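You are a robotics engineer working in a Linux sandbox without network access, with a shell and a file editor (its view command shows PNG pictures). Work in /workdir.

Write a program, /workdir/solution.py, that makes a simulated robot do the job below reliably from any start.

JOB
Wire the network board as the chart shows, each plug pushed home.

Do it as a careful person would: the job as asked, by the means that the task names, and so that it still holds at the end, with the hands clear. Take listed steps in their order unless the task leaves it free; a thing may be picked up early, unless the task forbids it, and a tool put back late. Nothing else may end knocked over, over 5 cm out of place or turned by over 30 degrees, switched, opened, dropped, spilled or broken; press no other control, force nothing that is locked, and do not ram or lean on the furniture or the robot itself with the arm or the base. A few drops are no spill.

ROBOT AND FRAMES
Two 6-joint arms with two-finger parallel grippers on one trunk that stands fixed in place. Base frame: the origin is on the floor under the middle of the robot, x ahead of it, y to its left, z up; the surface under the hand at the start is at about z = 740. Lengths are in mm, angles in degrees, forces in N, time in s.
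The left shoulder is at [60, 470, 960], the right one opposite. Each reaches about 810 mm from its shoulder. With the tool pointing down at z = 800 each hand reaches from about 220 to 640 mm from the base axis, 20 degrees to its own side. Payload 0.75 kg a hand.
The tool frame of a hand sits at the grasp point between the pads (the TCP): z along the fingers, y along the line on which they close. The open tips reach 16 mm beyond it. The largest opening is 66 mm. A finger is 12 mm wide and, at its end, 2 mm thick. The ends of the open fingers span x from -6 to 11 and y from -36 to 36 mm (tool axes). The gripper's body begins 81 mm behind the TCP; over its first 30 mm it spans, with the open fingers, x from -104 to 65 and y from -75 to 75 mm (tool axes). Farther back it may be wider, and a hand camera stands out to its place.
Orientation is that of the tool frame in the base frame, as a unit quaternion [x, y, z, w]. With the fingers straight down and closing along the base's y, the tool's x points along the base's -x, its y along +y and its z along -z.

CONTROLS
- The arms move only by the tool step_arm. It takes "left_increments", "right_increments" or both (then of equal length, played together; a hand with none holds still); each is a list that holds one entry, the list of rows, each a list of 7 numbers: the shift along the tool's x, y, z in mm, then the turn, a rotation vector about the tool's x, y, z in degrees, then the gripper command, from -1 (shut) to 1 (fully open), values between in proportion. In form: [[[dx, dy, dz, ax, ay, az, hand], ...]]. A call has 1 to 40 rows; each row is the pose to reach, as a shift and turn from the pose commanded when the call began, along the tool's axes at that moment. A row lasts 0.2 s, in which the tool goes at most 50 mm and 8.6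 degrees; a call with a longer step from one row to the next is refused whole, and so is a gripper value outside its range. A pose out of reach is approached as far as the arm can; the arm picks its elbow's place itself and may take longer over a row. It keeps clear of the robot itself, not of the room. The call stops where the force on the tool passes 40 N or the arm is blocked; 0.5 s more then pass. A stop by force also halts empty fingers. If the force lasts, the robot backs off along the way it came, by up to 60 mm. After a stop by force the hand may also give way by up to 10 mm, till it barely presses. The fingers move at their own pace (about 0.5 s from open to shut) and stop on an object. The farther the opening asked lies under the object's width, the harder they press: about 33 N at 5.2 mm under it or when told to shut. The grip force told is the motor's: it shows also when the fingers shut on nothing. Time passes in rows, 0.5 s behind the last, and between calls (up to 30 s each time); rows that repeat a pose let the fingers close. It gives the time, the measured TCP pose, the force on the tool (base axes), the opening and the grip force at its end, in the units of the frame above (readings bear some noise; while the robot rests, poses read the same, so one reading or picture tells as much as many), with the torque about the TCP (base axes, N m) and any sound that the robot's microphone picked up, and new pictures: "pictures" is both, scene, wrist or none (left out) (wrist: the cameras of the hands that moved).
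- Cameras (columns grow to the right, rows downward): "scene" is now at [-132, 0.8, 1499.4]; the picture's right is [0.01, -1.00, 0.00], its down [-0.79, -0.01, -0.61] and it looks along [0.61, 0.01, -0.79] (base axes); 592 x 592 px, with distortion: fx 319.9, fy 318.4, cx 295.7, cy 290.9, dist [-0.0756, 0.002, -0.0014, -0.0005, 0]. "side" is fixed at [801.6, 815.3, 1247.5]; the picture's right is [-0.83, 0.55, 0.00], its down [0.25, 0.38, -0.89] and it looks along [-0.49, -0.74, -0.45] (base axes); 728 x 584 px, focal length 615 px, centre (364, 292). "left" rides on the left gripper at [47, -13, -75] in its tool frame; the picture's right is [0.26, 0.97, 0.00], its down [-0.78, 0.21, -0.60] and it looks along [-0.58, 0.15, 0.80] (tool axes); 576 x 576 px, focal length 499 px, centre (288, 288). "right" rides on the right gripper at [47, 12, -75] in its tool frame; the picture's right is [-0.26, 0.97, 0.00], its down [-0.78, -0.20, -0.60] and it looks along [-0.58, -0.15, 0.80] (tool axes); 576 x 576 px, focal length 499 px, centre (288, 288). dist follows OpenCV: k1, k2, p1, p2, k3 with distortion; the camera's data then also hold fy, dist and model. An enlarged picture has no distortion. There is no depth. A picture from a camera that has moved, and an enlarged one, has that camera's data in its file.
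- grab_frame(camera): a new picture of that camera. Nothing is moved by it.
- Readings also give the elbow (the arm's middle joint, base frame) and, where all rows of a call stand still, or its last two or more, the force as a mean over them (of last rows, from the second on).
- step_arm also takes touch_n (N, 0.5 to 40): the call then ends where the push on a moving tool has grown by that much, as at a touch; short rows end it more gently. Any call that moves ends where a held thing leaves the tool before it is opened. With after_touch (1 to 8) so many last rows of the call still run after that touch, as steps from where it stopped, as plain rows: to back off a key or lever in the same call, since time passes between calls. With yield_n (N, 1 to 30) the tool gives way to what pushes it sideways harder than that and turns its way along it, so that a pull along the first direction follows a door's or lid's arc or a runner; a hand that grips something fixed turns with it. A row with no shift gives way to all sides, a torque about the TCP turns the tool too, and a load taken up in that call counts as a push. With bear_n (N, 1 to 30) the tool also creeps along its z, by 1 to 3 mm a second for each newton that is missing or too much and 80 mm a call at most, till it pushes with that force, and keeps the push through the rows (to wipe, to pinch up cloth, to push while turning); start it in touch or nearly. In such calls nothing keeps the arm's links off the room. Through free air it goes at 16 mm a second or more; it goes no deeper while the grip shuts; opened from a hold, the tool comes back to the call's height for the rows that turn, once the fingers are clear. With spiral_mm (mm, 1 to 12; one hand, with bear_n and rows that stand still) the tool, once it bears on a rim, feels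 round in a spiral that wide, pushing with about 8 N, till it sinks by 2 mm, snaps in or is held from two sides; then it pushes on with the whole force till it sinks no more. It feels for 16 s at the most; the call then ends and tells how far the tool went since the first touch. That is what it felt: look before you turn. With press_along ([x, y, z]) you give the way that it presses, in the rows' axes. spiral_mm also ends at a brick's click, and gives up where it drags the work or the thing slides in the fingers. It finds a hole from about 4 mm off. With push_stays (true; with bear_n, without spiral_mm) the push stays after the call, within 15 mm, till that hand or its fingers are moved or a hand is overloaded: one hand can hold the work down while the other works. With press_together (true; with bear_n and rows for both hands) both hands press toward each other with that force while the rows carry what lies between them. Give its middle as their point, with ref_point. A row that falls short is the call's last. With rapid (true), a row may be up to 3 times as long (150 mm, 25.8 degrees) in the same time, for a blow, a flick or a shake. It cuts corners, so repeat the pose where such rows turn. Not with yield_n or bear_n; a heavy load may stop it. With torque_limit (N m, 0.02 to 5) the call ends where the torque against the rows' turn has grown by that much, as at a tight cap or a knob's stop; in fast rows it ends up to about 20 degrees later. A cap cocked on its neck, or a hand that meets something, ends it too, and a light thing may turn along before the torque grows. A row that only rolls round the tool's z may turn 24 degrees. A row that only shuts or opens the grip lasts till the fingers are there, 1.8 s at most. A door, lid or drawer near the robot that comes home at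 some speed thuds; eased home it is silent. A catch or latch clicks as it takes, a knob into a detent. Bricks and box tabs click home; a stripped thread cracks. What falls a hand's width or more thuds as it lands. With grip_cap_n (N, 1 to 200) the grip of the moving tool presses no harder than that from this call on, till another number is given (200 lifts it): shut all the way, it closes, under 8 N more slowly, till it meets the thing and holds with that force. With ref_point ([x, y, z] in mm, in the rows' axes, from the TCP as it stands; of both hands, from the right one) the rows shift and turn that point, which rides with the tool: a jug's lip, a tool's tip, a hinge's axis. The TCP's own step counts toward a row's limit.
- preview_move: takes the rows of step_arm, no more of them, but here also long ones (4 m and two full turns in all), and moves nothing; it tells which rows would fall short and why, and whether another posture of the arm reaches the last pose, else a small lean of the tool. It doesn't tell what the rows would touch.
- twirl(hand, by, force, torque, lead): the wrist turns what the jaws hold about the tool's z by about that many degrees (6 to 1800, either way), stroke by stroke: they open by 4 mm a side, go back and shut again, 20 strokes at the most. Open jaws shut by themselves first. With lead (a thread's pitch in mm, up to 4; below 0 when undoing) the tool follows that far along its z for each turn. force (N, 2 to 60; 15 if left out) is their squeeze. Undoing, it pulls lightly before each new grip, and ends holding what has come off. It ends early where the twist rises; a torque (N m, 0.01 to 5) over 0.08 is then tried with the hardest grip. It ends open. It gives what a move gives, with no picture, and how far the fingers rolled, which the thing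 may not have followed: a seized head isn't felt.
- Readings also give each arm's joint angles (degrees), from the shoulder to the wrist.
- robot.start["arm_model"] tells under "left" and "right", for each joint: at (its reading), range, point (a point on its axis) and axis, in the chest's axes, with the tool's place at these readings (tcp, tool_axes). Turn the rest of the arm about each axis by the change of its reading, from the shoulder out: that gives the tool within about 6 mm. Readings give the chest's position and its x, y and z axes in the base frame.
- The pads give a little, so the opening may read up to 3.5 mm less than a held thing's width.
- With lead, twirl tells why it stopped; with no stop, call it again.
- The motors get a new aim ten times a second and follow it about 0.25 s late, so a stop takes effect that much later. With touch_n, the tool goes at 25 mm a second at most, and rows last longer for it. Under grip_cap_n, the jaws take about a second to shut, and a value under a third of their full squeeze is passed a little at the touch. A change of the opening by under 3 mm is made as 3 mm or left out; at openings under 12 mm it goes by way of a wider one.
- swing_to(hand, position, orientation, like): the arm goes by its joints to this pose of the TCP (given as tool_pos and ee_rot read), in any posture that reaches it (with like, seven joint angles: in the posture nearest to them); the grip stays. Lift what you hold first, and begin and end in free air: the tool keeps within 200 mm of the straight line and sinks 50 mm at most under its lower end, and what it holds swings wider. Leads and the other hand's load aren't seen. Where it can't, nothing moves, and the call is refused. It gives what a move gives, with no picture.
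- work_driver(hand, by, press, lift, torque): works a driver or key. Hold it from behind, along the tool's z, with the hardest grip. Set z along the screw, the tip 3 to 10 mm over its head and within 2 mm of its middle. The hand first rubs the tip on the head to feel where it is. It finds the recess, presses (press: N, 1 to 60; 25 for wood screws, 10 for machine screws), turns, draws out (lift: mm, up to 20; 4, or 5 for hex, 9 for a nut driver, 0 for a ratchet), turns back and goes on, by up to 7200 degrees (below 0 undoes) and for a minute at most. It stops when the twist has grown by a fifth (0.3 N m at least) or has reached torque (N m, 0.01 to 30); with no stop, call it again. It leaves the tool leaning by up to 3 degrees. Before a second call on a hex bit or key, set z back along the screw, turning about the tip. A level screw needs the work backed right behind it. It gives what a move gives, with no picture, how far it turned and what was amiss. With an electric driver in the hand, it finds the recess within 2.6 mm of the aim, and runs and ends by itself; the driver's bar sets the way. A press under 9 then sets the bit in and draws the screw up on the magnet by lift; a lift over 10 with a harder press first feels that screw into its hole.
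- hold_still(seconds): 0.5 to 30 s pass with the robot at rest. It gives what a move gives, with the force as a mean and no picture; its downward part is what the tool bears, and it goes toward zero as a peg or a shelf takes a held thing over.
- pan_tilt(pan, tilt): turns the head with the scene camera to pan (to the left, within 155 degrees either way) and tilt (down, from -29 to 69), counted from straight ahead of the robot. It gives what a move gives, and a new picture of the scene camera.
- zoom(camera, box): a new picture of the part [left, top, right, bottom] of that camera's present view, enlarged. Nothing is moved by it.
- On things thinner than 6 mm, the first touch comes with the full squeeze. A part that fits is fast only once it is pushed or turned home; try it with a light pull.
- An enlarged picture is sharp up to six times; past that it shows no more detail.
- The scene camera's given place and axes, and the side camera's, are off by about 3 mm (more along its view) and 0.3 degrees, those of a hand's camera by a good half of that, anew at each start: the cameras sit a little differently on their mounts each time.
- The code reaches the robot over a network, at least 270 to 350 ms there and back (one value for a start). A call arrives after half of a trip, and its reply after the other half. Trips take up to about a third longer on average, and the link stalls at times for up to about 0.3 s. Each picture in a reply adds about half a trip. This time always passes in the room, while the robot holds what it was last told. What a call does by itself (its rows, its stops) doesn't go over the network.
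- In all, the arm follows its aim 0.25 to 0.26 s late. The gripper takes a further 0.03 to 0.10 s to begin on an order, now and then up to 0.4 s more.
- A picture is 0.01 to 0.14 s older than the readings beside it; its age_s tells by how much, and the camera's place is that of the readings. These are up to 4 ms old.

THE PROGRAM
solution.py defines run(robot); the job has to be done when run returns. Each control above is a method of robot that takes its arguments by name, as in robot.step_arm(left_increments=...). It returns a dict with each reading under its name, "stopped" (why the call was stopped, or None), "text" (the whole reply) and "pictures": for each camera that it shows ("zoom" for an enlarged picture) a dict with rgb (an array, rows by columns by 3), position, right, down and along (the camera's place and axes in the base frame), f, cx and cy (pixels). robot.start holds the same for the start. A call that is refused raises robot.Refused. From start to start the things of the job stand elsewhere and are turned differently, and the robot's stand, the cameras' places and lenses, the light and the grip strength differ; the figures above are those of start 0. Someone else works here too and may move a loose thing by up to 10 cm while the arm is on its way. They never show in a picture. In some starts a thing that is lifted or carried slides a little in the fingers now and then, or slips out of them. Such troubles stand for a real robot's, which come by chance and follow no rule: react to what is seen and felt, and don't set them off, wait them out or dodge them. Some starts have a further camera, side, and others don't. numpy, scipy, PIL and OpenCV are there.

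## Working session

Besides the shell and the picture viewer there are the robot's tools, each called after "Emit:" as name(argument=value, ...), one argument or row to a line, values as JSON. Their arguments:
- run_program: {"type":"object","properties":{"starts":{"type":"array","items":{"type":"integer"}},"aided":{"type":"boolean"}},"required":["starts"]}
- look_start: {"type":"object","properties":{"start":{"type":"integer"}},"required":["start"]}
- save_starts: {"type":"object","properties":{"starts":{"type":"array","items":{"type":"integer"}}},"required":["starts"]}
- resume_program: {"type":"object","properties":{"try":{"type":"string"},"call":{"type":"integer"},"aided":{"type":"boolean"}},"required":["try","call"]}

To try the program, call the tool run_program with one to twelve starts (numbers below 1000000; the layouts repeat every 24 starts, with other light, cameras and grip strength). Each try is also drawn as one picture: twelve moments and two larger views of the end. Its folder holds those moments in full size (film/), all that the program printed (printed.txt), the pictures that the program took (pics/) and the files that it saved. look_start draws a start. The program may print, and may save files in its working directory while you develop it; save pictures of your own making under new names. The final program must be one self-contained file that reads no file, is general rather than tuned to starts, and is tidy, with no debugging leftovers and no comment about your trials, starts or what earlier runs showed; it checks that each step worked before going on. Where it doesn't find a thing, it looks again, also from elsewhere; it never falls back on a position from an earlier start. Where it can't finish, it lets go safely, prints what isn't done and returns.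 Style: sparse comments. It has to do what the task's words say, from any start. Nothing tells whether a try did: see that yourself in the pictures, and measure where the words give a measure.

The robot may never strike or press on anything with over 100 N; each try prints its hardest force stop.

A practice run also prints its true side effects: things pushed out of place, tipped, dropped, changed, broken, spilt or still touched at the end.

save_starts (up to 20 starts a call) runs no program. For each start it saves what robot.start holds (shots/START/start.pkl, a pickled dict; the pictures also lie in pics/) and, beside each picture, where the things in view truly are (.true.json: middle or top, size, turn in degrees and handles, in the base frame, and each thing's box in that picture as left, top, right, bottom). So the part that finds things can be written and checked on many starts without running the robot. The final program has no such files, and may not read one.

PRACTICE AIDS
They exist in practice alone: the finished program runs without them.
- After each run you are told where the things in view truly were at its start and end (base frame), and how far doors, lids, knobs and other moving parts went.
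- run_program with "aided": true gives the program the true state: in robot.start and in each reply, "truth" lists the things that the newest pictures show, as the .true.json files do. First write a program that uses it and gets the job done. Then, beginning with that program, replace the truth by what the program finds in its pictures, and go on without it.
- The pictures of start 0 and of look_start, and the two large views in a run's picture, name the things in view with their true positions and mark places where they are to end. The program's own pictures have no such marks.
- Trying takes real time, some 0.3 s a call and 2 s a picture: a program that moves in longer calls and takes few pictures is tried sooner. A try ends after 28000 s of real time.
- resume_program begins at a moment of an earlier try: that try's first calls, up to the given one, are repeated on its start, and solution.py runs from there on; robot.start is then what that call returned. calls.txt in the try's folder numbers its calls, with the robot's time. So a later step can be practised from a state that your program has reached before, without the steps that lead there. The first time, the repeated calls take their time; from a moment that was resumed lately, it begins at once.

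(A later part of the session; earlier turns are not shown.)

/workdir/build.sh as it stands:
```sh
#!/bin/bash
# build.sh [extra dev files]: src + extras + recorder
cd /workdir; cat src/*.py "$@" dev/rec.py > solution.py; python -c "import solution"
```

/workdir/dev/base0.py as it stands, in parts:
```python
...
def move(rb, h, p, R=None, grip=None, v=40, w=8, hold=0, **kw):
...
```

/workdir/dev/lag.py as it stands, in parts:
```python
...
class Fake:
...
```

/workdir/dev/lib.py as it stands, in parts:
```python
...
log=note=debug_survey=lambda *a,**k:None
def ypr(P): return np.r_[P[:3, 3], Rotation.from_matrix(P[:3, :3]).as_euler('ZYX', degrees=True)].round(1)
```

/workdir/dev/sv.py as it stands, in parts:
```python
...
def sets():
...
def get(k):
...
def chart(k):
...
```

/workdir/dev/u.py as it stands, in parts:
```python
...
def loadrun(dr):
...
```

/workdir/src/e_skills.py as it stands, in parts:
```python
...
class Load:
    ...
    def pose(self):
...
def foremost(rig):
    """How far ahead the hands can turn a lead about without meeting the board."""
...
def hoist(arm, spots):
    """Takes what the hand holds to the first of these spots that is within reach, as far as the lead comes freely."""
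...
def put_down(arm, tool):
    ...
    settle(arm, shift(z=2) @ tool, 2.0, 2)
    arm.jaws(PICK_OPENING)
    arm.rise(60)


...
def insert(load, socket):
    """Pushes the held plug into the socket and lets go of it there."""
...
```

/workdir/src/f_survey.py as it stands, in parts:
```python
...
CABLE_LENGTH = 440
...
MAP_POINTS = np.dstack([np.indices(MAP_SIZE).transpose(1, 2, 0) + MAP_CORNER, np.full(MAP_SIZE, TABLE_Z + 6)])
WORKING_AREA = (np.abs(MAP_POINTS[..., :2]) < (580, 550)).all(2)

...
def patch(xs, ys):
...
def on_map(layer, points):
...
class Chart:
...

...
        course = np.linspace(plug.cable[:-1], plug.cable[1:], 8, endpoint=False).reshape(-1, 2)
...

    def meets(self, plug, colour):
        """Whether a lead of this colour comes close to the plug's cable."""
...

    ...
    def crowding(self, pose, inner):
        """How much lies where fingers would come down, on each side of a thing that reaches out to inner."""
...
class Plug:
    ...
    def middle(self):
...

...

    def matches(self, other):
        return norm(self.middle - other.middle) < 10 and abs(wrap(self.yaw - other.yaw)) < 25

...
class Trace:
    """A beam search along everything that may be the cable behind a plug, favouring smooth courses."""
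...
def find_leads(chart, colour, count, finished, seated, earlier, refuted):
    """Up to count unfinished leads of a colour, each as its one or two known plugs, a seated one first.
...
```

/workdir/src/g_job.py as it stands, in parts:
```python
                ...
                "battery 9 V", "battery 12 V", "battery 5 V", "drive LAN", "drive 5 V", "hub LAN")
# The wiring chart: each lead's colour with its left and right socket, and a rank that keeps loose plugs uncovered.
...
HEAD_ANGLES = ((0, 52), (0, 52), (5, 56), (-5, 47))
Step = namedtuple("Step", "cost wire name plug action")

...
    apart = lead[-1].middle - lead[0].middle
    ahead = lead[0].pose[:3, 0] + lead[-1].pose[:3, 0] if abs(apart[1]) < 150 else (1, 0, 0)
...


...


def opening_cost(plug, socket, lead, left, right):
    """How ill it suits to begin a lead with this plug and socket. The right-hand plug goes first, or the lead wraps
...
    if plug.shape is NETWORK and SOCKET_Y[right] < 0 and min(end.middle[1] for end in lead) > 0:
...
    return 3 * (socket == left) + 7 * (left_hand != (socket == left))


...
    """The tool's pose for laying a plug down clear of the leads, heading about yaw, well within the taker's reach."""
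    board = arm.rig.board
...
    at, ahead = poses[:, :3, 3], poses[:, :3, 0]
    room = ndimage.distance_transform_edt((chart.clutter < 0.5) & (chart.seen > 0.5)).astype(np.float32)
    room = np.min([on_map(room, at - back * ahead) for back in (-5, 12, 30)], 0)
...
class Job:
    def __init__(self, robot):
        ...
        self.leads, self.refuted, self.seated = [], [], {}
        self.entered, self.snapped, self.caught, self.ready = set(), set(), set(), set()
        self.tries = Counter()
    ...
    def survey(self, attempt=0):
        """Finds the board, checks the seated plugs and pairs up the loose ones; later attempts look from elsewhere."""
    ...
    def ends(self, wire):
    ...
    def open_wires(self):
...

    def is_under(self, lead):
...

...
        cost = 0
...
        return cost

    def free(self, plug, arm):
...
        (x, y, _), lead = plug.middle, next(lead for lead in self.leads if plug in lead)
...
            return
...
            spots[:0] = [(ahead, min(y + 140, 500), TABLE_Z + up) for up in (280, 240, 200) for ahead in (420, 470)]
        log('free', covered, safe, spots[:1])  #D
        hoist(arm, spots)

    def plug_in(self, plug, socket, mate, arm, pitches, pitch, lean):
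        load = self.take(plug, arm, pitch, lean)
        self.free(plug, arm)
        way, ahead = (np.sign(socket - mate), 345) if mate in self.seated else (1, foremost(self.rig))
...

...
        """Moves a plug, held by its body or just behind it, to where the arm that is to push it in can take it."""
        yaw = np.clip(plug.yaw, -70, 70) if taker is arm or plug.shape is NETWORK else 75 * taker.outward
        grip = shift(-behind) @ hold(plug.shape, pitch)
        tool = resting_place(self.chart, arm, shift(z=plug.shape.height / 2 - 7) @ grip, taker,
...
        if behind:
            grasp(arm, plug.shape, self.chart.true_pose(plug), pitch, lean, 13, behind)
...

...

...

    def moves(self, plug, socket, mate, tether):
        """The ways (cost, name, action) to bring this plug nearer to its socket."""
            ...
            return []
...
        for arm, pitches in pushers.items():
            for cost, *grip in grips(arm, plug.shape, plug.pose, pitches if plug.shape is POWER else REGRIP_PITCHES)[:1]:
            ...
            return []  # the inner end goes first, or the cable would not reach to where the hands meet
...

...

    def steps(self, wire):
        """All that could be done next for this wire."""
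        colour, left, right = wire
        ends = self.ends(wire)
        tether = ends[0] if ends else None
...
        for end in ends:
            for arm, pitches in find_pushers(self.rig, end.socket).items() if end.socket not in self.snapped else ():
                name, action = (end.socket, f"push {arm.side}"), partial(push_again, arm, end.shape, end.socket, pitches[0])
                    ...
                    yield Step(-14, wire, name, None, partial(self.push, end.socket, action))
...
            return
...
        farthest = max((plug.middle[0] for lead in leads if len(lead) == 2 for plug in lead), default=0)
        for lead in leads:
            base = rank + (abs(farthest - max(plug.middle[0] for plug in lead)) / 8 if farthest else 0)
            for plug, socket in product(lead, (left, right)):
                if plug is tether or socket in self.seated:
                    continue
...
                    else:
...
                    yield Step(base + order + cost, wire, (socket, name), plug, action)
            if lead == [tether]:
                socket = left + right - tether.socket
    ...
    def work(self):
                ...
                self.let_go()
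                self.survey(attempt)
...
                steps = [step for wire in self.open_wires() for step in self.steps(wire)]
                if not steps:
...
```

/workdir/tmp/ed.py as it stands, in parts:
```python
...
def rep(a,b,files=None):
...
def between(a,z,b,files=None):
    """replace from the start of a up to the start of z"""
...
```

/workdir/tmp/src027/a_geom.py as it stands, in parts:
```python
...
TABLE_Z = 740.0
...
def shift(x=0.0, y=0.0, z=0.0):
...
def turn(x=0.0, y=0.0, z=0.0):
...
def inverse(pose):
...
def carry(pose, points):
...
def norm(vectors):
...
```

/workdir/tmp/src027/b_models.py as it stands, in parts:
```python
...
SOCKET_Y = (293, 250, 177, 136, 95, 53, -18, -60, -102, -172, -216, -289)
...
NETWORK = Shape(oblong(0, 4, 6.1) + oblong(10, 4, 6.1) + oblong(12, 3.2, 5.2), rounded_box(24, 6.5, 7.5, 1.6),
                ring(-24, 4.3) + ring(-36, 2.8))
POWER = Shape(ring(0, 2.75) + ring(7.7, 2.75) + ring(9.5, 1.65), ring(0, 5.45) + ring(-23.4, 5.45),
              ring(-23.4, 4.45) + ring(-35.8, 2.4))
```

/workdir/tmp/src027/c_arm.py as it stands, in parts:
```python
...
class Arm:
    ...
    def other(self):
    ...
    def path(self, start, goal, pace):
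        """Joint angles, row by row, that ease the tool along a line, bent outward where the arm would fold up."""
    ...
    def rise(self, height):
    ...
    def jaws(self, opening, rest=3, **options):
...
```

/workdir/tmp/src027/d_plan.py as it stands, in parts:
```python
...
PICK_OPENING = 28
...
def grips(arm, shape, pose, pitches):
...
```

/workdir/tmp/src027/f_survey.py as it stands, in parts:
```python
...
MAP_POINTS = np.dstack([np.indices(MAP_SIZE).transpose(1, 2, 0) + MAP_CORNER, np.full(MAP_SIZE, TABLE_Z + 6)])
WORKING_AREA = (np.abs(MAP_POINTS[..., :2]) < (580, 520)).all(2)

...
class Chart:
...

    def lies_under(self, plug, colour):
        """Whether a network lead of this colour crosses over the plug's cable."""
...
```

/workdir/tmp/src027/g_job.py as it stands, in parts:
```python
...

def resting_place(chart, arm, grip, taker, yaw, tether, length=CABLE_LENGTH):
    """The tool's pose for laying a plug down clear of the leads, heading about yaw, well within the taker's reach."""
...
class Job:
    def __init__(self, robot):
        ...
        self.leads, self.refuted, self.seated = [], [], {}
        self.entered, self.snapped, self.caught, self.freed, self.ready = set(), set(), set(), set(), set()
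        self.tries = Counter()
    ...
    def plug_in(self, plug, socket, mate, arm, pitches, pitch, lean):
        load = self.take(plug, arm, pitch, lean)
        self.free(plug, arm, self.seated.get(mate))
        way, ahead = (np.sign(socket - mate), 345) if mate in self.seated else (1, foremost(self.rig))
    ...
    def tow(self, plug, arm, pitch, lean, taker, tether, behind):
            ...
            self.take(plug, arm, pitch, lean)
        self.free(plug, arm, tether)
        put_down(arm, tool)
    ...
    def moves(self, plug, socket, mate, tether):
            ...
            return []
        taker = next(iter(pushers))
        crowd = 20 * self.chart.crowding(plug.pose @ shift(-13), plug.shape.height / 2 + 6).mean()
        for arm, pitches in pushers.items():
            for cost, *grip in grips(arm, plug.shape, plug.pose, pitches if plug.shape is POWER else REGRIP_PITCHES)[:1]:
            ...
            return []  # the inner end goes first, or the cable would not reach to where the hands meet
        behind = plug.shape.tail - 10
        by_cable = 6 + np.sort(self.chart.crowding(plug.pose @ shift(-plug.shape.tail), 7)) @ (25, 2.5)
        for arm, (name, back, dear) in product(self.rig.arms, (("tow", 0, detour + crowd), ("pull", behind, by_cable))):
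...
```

View /workdir/tmp/m.png

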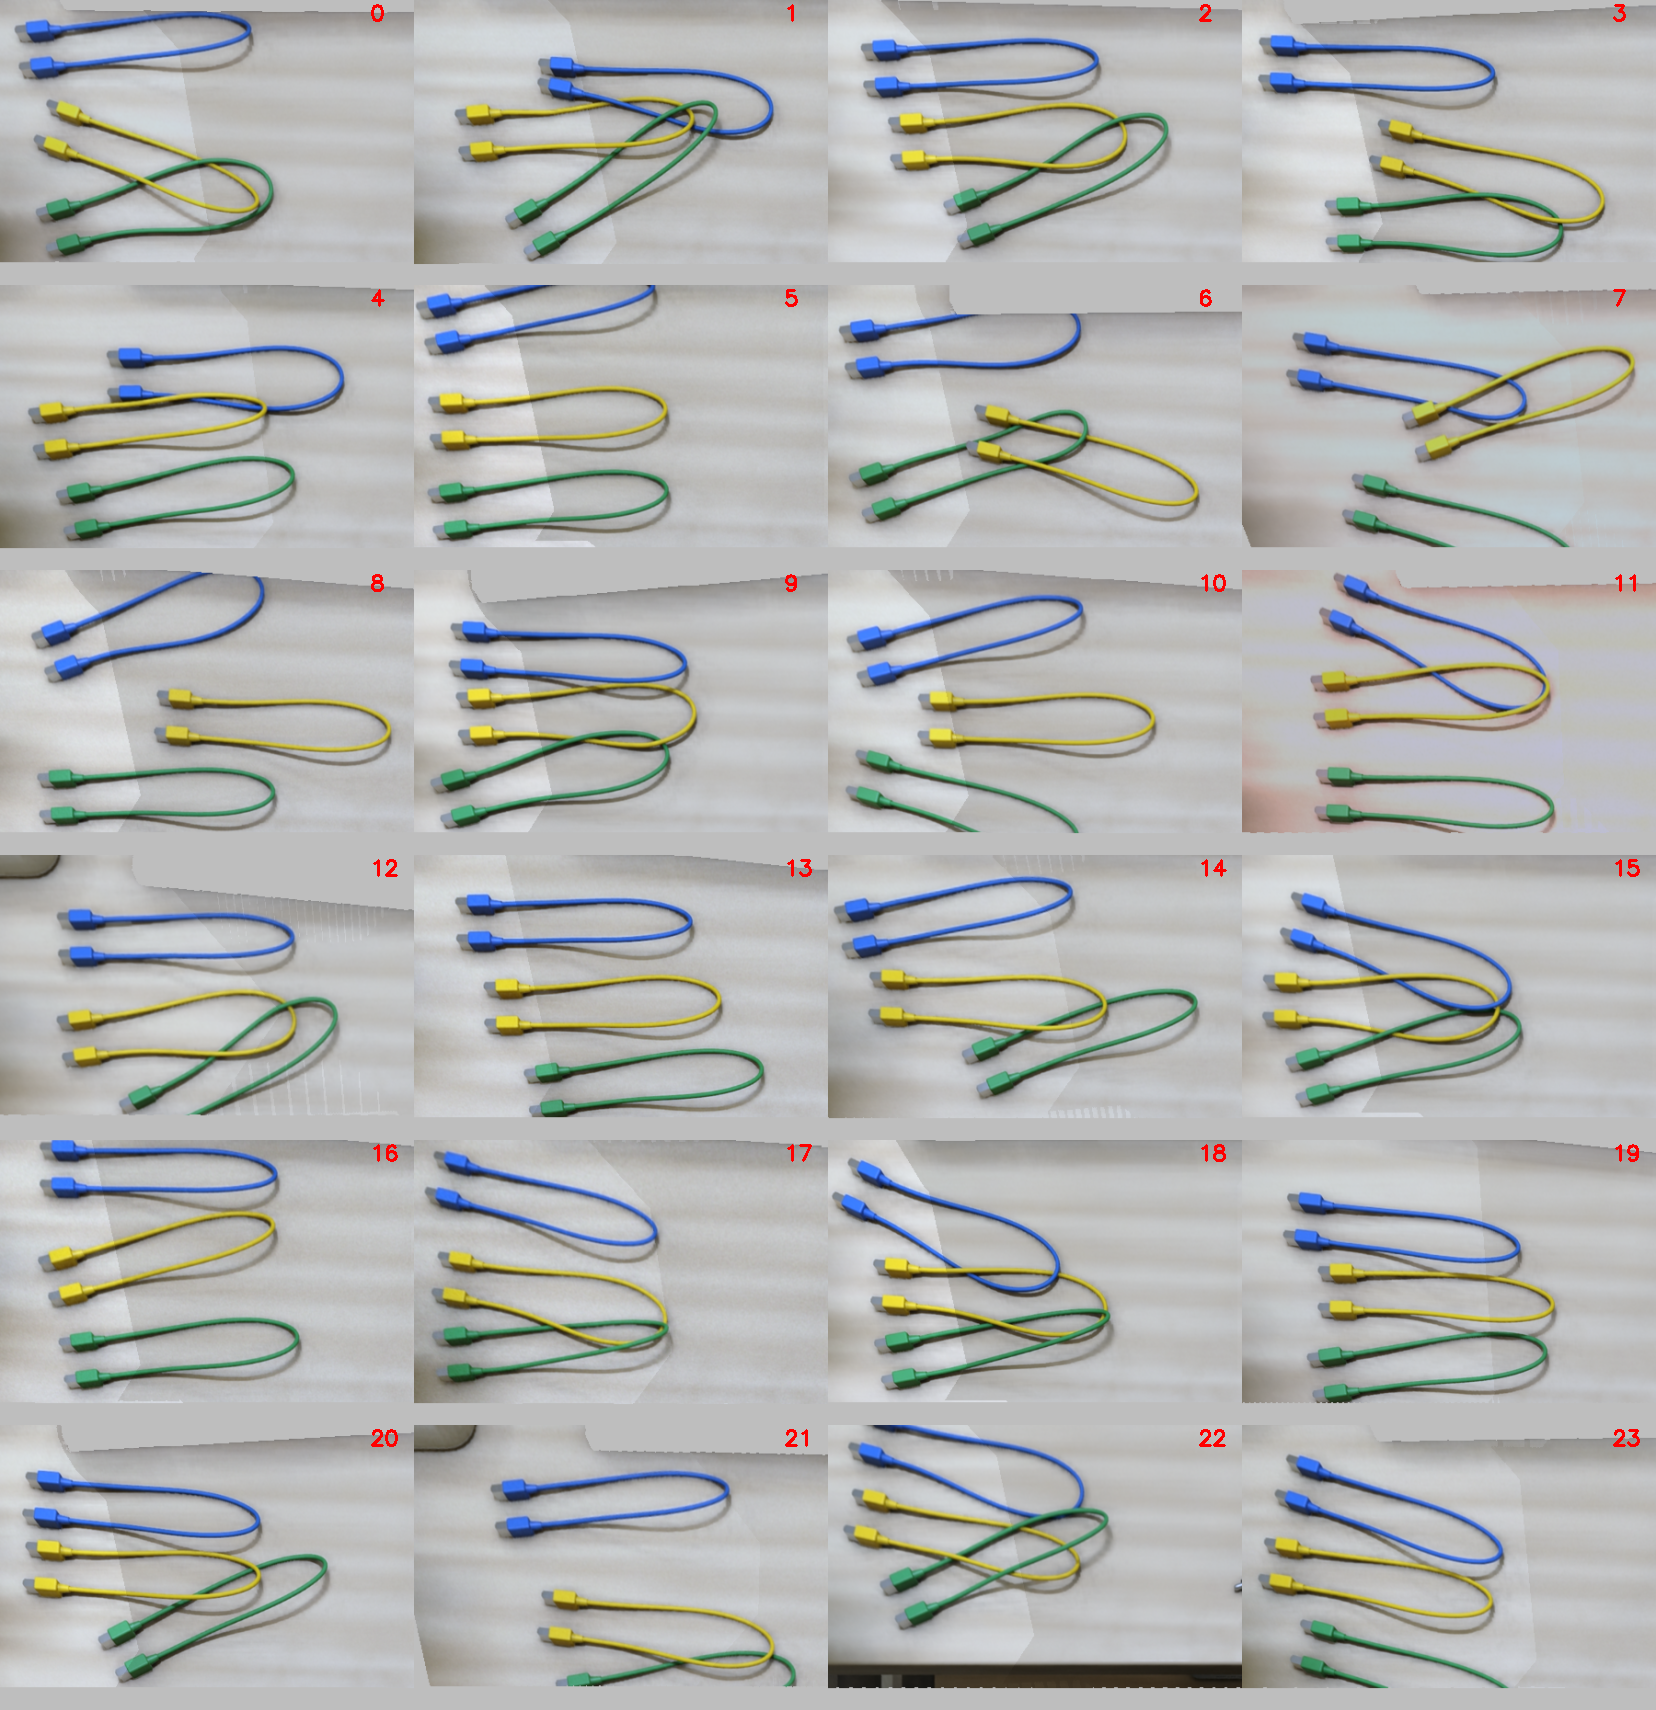

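```bash
cd /workdir
cat > tmp/p19.py <<'E'
from ed import *
rep('(np.abs(MAP_POINTS[..., :2]) < (580, 520))','(np.abs(MAP_POINTS[..., :2]) < (580, 550))')
between('    def lies_under(self','    def meets(','''    def crossings(self, plug, colour):
        """The points of the plug's cable that a network lead of this colour crosses over."""
        course = np.linspace(plug.cable[:-1], plug.cable[1:], 8, endpoint=False).reshape(-1, 2)
        points = course[on_map(self.layers[colour] - self.layers[plug.colour], course) > 0.5]
        return points if colour != "black" and len(points) > 3 else points[:0]

''')
rep('''    def matches(self, other):''','''    def length_to(self, points):
        """How much of its cable lies before the first of these points."""
        return Trace.STEP * cKDTree(self.cable).query(points)[1].min() if len(points) and len(self.cable) else np.inf

    def matches(self, other):''')
between('# The wiring chart','HEAD_ANGLES','''# The wiring chart: each lead's colour with its left and right socket, and a rank that keeps loose plugs uncovered.
# The black lead nearest to the board makes way for the network leads: one end goes in, the other waits aside.
IN_THE_WAY = ("black", 8, 10)
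WIRES = {IN_THE_WAY: 0, ("green", 5, 11): 30, ("yellow", 4, 9): 35, ("blue", 1, 2): 130,
         ("black", 3, 7): 190, ("black", 0, 6): 210}
LINKED_RANK, ASIDE_RANK = 80, 250
MIDDLE, ASIDE = patch(range(260, 480, 12), range(-330, 331, 15)), patch((440, 460), (-495, -510))
''')
between('def opening_cost','def resting_place','''def is_left_hand(plug, lead):
    """Whether this is the left one of a lead's plugs, seen from their cable."""
    apart = lead[-1].middle - lead[0].middle
    ahead = lead[0].pose[:3, 0] + lead[-1].pose[:3, 0] if abs(apart[1]) < 150 else (1, 0, 0)
    return (np.cross(ahead, apart)[2] < 0) == (plug is lead[0])


def is_aside(plug):
    return norm(plug.middle[:2] - ASIDE[0, :2]) < 80


def opening_cost(plug, socket, lead, left, right):
    """How ill it suits to begin a lead with this plug and socket. The right-hand plug goes first, or the lead wraps
    round itself. A network lead that has to cross the table is made fast in its nearer socket before it does,
    by the plug that could otherwise slide over the table's edge."""
    left_hand = is_left_hand(plug, lead)
    if plug.shape is NETWORK and SOCKET_Y[right] < 0 and min(end.middle[1] for end in lead) > 0:
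        return 10 * (left_hand != (plug.colour == "green")) + 40 * (socket == right)
    return 3 * (socket == left) + 7 * (left_hand != (socket == left))


''')
rep('def resting_place(chart, arm, grip, taker, yaw, tether, length=CABLE_LENGTH):','def resting_place(chart, arm, grip, taker, yaw, tether, length=CABLE_LENGTH, spots=MIDDLE):')
rep('''    poses = np.array([shift(x, y, TABLE_Z + 7) @ turn(z=yaw + more)
                      for x in range(260, 480, 12) for y in range(-330, 331, 15) for more in (-40, -20, 0, 20, 40)])
''','''    poses = np.array([shift(x, y, TABLE_Z + 7) @ turn(z=yaw + more) for x, y, _ in spots for more in (-40, -20, 0, 20, 40)])
''')
rep('self.entered, self.snapped, self.caught, self.freed, self.ready = set(), set(), set(), set(), set()','self.entered, self.snapped, self.caught, self.ready = set(), set(), set(), set()')
between('    def is_under(self','    def plug_in(','''    def is_under(self, lead):
        return any(len(self.chart.crossings(lead[0], colour)) for colour, *_ in self.open_wires())

    def wrapping_cost(self, plug, tether):
        """Linked leads come apart if the plug whose cable lies on top is lifted first; the other would add a turn."""
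        cost = 0
        for other, *_ in self.leads if plug.shape is NETWORK else ():
            if (other.socket is None) == (tether is None):
                under = plug.length_to(self.chart.crossings(plug, other.colour))
                over = plug.length_to(self.chart.crossings(other, plug.colour))
                cost = max(cost, 15 * (under < over) + 12 * (under < 130))
        return cost

    def free(self, plug, arm):
        """A loose network lead goes forward before it is turned, so that it stays on the table.
        One that lies under a finished lead is drawn out first, or it would wrap round that."""
        (x, y, _), lead = plug.middle, next(lead for lead in self.leads if plug in lead)
        if plug.shape is POWER or lead[0].socket is not None:
            return
        spots = [(max(x, foremost(self.rig)), y, TABLE_Z + 115)]
        covered = any(self.chart.meets(plug, wire[0]) for wire in WIRES if len(self.ends(wire)) == 2)
        safe = len(lead) == 2 and not self.is_under(lead) and min(carry(end.pose, (150, 0, 0))[0] for end in lead) > 270
        if covered and safe and arm is self.rig.left:
            spots[:0] = [(ahead, min(y + 140, 500), TABLE_Z + up) for up in (280, 240, 200) for ahead in (420, 470)]
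        log('free', covered, safe, spots[:1])  #D
        hoist(arm, spots)

''')
rep('self.free(plug, arm, self.seated.get(mate))','self.free(plug, arm)')
rep('self.free(plug, arm, tether)','self.free(plug, arm)')
between('    def tow(self','        if behind:','''    def tow(self, plug, arm, pitch, lean, behind, taker, tether, spots):
        """Moves a plug, held by its body or just behind it, to where the arm that is to push it in can take it."""
        yaw = np.clip(plug.yaw, -70, 70) if taker is arm or plug.shape is NETWORK else 75 * taker.outward
        grip = shift(-behind) @ hold(plug.shape, pitch)
        tool = resting_place(self.chart, arm, shift(z=plug.shape.height / 2 - 7) @ grip, taker,
                             yaw if spots is MIDDLE else -25, tether, spots=spots)
''')
between('''        behind = plug.shape.tail - 10
''','    def steps(self','''        return (moves + list(self.tows(plug, detour, taker, tether, MIDDLE))
                + [(-6 if socket in self.caught else 9, "drag", partial(self.drag, plug.colour, plug.cable, taker, tether))])

    def rank(self, wire, leads):
        """A lead that is begun is finished first; but linked leads are both made fast before either crosses the table."""
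        if not self.ends(wire):
            return -8 if wire == self.wire else WIRES[wire]
        if wire[0] != "black" and any(map(self.is_under, leads)):
            return LINKED_RANK - 5 * (wire == self.wire)
        return ASIDE_RANK if wire == IN_THE_WAY else -8

''')
rep('''    def moves(self, plug''','''    def crowding_cost(self, plug):
        return 20 * self.chart.crowding(plug.pose @ shift(-13), plug.shape.height / 2 + 6).mean()

    def tows(self, plug, detour, *goal):
        """The ways (cost, name, action) to lay this plug down elsewhere."""
        by_body = "tow", 0, detour + self.crowding_cost(plug)
        beside_boot = np.sort(self.chart.crowding(plug.pose @ shift(-plug.shape.tail), 7))
        by_boot = "pull", plug.shape.tail - 10, 6 + beside_boot @ (25, 2.5)
        for arm, (name, behind, dear) in product(self.rig.arms, (by_body, by_boot)):
            for cost, *grip in grips(arm, plug.shape, plug.pose @ shift(-behind), TOW_PITCHES)[:1]:
                yield dear + cost / 4, name, partial(self.tow, plug, arm, *grip, behind, *goal)

    def moves(self, plug''')
rep('''        taker = next(iter(pushers))
        crowd = 20 * self.chart.crowding(plug.pose @ shift(-13), plug.shape.height / 2 + 6).mean()
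''','''        taker, crowd = next(iter(pushers)), self.crowding_cost(plug)
''')
between('''        ends = self.ends(wire)
        leads = [lead for lead in self.leads if lead[0].colour == colour]''','''        for end in ends:
            for arm, pitches in find_pushers''','''        ends = self.ends(wire)
        tether = ends[0] if ends else None
        leads = [lead for lead in self.leads if lead[0].colour == colour and lead[0].socket == (tether and tether.socket)]
        rank = self.rank(wire, leads)
''')
between('''        tether = ends[0] if ends else None
        if len(ends) == 2 or''','''            if lead == [tether]:''','''        if len(ends) == 2:
            return
        if wire != IN_THE_WAY and not tether and self.ends(IN_THE_WAY):
            leads = [lead for lead in leads if not any(map(is_aside, lead))]
        farthest = max((plug.middle[0] for lead in leads if len(lead) == 2 for plug in lead), default=0)
        for lead in leads:
            base = rank + (abs(farthest - max(plug.middle[0] for plug in lead)) / 8 if farthest else 0)
            for plug, socket in product(lead, (left, right)):
                if plug is tether or socket in self.seated:
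                    continue
                order = self.wrapping_cost(plug, tether) + (0 if tether else opening_cost(plug, socket, lead, left, right))
                moves = self.moves(plug, socket, left + right - socket, tether)
                if wire == IN_THE_WAY and not tether:
                    if any(map(is_aside, lead)):
                        order = 40 * (socket == left or is_aside(plug))
                    else:
                        moves = [move for move in self.tows(plug, 0, self.rig.right, None, ASIDE) if self.rig.right in move[2].args[:2]]
                for cost, name, action in moves:
                    yield Step(base + order + cost, wire, (socket, name), plug, action)
''')
rep('''    arm.jaws(PICK_OPENING)
    arm.rise(60)''','''    arm.jaws(PICK_OPENING)
    arm.rise(60)''')
rep('''                self.survey(attempt)
''','''                self.survey(attempt)
                if {4, 5, 9, 11} <= self.snapped or self.tries['all'] > 3 or REC.t > 1500: return  #D
''')
E
PYTHONPATH=tmp python tmp/p19.py && ./build.sh && cat > tmp/c6.py <<'E'
import sys,time; sys.path.insert(0,'dev')
from sv import *
import lib
import importlib.util as iu; sp=iu.spec_from_file_location('lg','dev/lag.py'); m=iu.module_from_spec(sp); sp.loader.exec_module(m); Fake=m.Fake
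for k in range(int(sys.argv[1]),24,2):
    t=time.time(); C,b=chart(k); n,d,_=sets()[k]; J=Job(Fake(list(loadrun(d).values()))); J.rig.state[12:]=b; J.chart=C
    J.leads=[l for c in C.layers for l in find_leads(C,c,3 if c=='black' else 1,[],[],[],[])]
    W=list(WIRES); s=min(J.steps(W[0]),key=lambda s:s.cost); tag=lambda p:'-' if p is None else p.colour[0]+'NF'[int(p.middle[0]==max(q.middle[0] for l in J.leads if p in l for q in l))]
    o='%s %s %.0f'%(s.name[1],tag(s.plug),s.cost)
    if s.plug:
        A=s.action.args; T=resting_place(C,A[1],hold(POWER,A[2]),J.rig.right,-25,None,spots=ASIDE); o+=' (%d,%d,%d) p%d -> %s'%(*s.plug.middle[:2],s.plug.yaw,A[2],ypr(T@inverse(hold(POWER,A[2])))[[0,1,3]].round())
    S=sorted([st for w in W[1:3] for st in J.steps(w)],key=lambda s:s.cost)
    print(k,o,'|',S[0].name,tag(S[0].plug),round(S[0].cost),' '.join('%s:%d'%(tag(p),J.wrapping_cost(p,None)) for l in J.leads for p in l if p.colour in('green','yellow') and J.wrapping_cost(p,None)),flush=True)
E
python tmp/c6.py 0 > tmp/o0.txt 2>&1 & python tmp/c6.py 1 > tmp/o1.txt 2>&1; wait; sort -n tmp/o0.txt tmp/o1.txt
```

```text
0 tow bF 0 (437,-161,95) p30 -> [ 460. -495.  -45.] | (5, 'plug in left') gN 30 yF:27 gF:27
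1 tow bF 1 (464,-134,115) p-15 -> [ 460. -495.  -25.] | (5, 'plug in left') gN 31 yF:27 gF:27
2 tow bF 0 (444,-164,90) p30 -> [ 460. -495.  -45.] | (5, 'plug in left') gN 30 yF:15 gF:27
3 tow bF 0 (457,-219,110) p30 -> [ 440. -510.  -45.] | (4, 'plug in left') yF 35 yN:27 gN:15
4 tow bF 0 (449,-214,90) p30 -> [ 440. -510.  -45.] | (5, 'plug in left') gN 30 
5 tow bF 0 (453,-186,95) p30 -> [ 440. -495.  -45.] | (5, 'plug in left') gN 31 
6 tow bF 2 (448,-137,95) p30 -> [ 460. -495.  -45.] | (5, 'plug in left') gN 45 yF:12 gN:15 gF:15
7 tow bF 1 (471,-183,85) p10 -> [ 440. -510.  -45.] | (5, 'tow') gN 32 
8 tow bF 2 (437,-195,115) p-30 -> [ 460. -495.  -25.] | (5, 'plug in left') gN 31 
9 tow bF 1 (439,-124,119) p0 -> [ 440. -510.  -45.] | (4, 'plug in left') yF 36 yN:27 gN:15
10 tow bF 2 (440,-190,95) p30 -> [ 460. -495.  -45.] | (5, 'plug in left') gN 31 
11 tow bF 1 (457,-219,100) p10 -> [ 440. -510.  -45.] | (5, 'plug in left') gN 32 
12 tow bN 1 (515,-535,165) p20 -> [ 460. -495.  -45.] | (5, 'look') - 33 yF:15 gF:27
13 tow bF 1 (426,-158,90) p0 -> [ 460. -495.  -25.] | (5, 'plug in left') gN 31 
14 tow bF 0 (463,-44,65) p30 -> [ 440. -495.  -45.] | (4, 'plug in left') yF 35 gN:15 gF:27
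15 tow bF 1 (441,-173,95) p30 -> [ 460. -495.  -45.] | (4, 'plug in left') yF 35 yN:27 gN:15 gF:15
16 tow bF 0 (438,-193,75) p30 -> [ 460. -495.  -45.] | (5, 'plug in left') gN 30 
17 tow bF 1 (452,-173,65) p30 -> [ 440. -495.  -45.] | (5, 'plug in left') gN 30 gF:27
18 tow bF 0 (463,-196,65) p30 -> [ 440. -510.  -45.] | (5, 'plug in left') gN 30 yF:15 yN:15 gF:27
19 tow bF 1 (435,-183,75) p40 -> [ 440. -495.  -45.] | (5, 'plug in left') gN 31 
20 tow bF 1 (436,-135,105) p30 -> [ 440. -510.  -45.] | (4, 'plug in left') yF 35 gN:15 gF:27
21 tow bN 2 (520,-537,165) p20 -> [ 460. -495.  -45.] | (5, 'look') - 33 gF:27
22 tow bF 2 (507,-215,115) p-15 -> [ 440. -495.  -45.] | (5, 'plug in left') gN 30 yN:12 yF:27 gF:27
23 tow bF 1 (465,-237,90) p30 -> [ 440. -510.  -45.] | (5, 'plug in left') gN 31 
```

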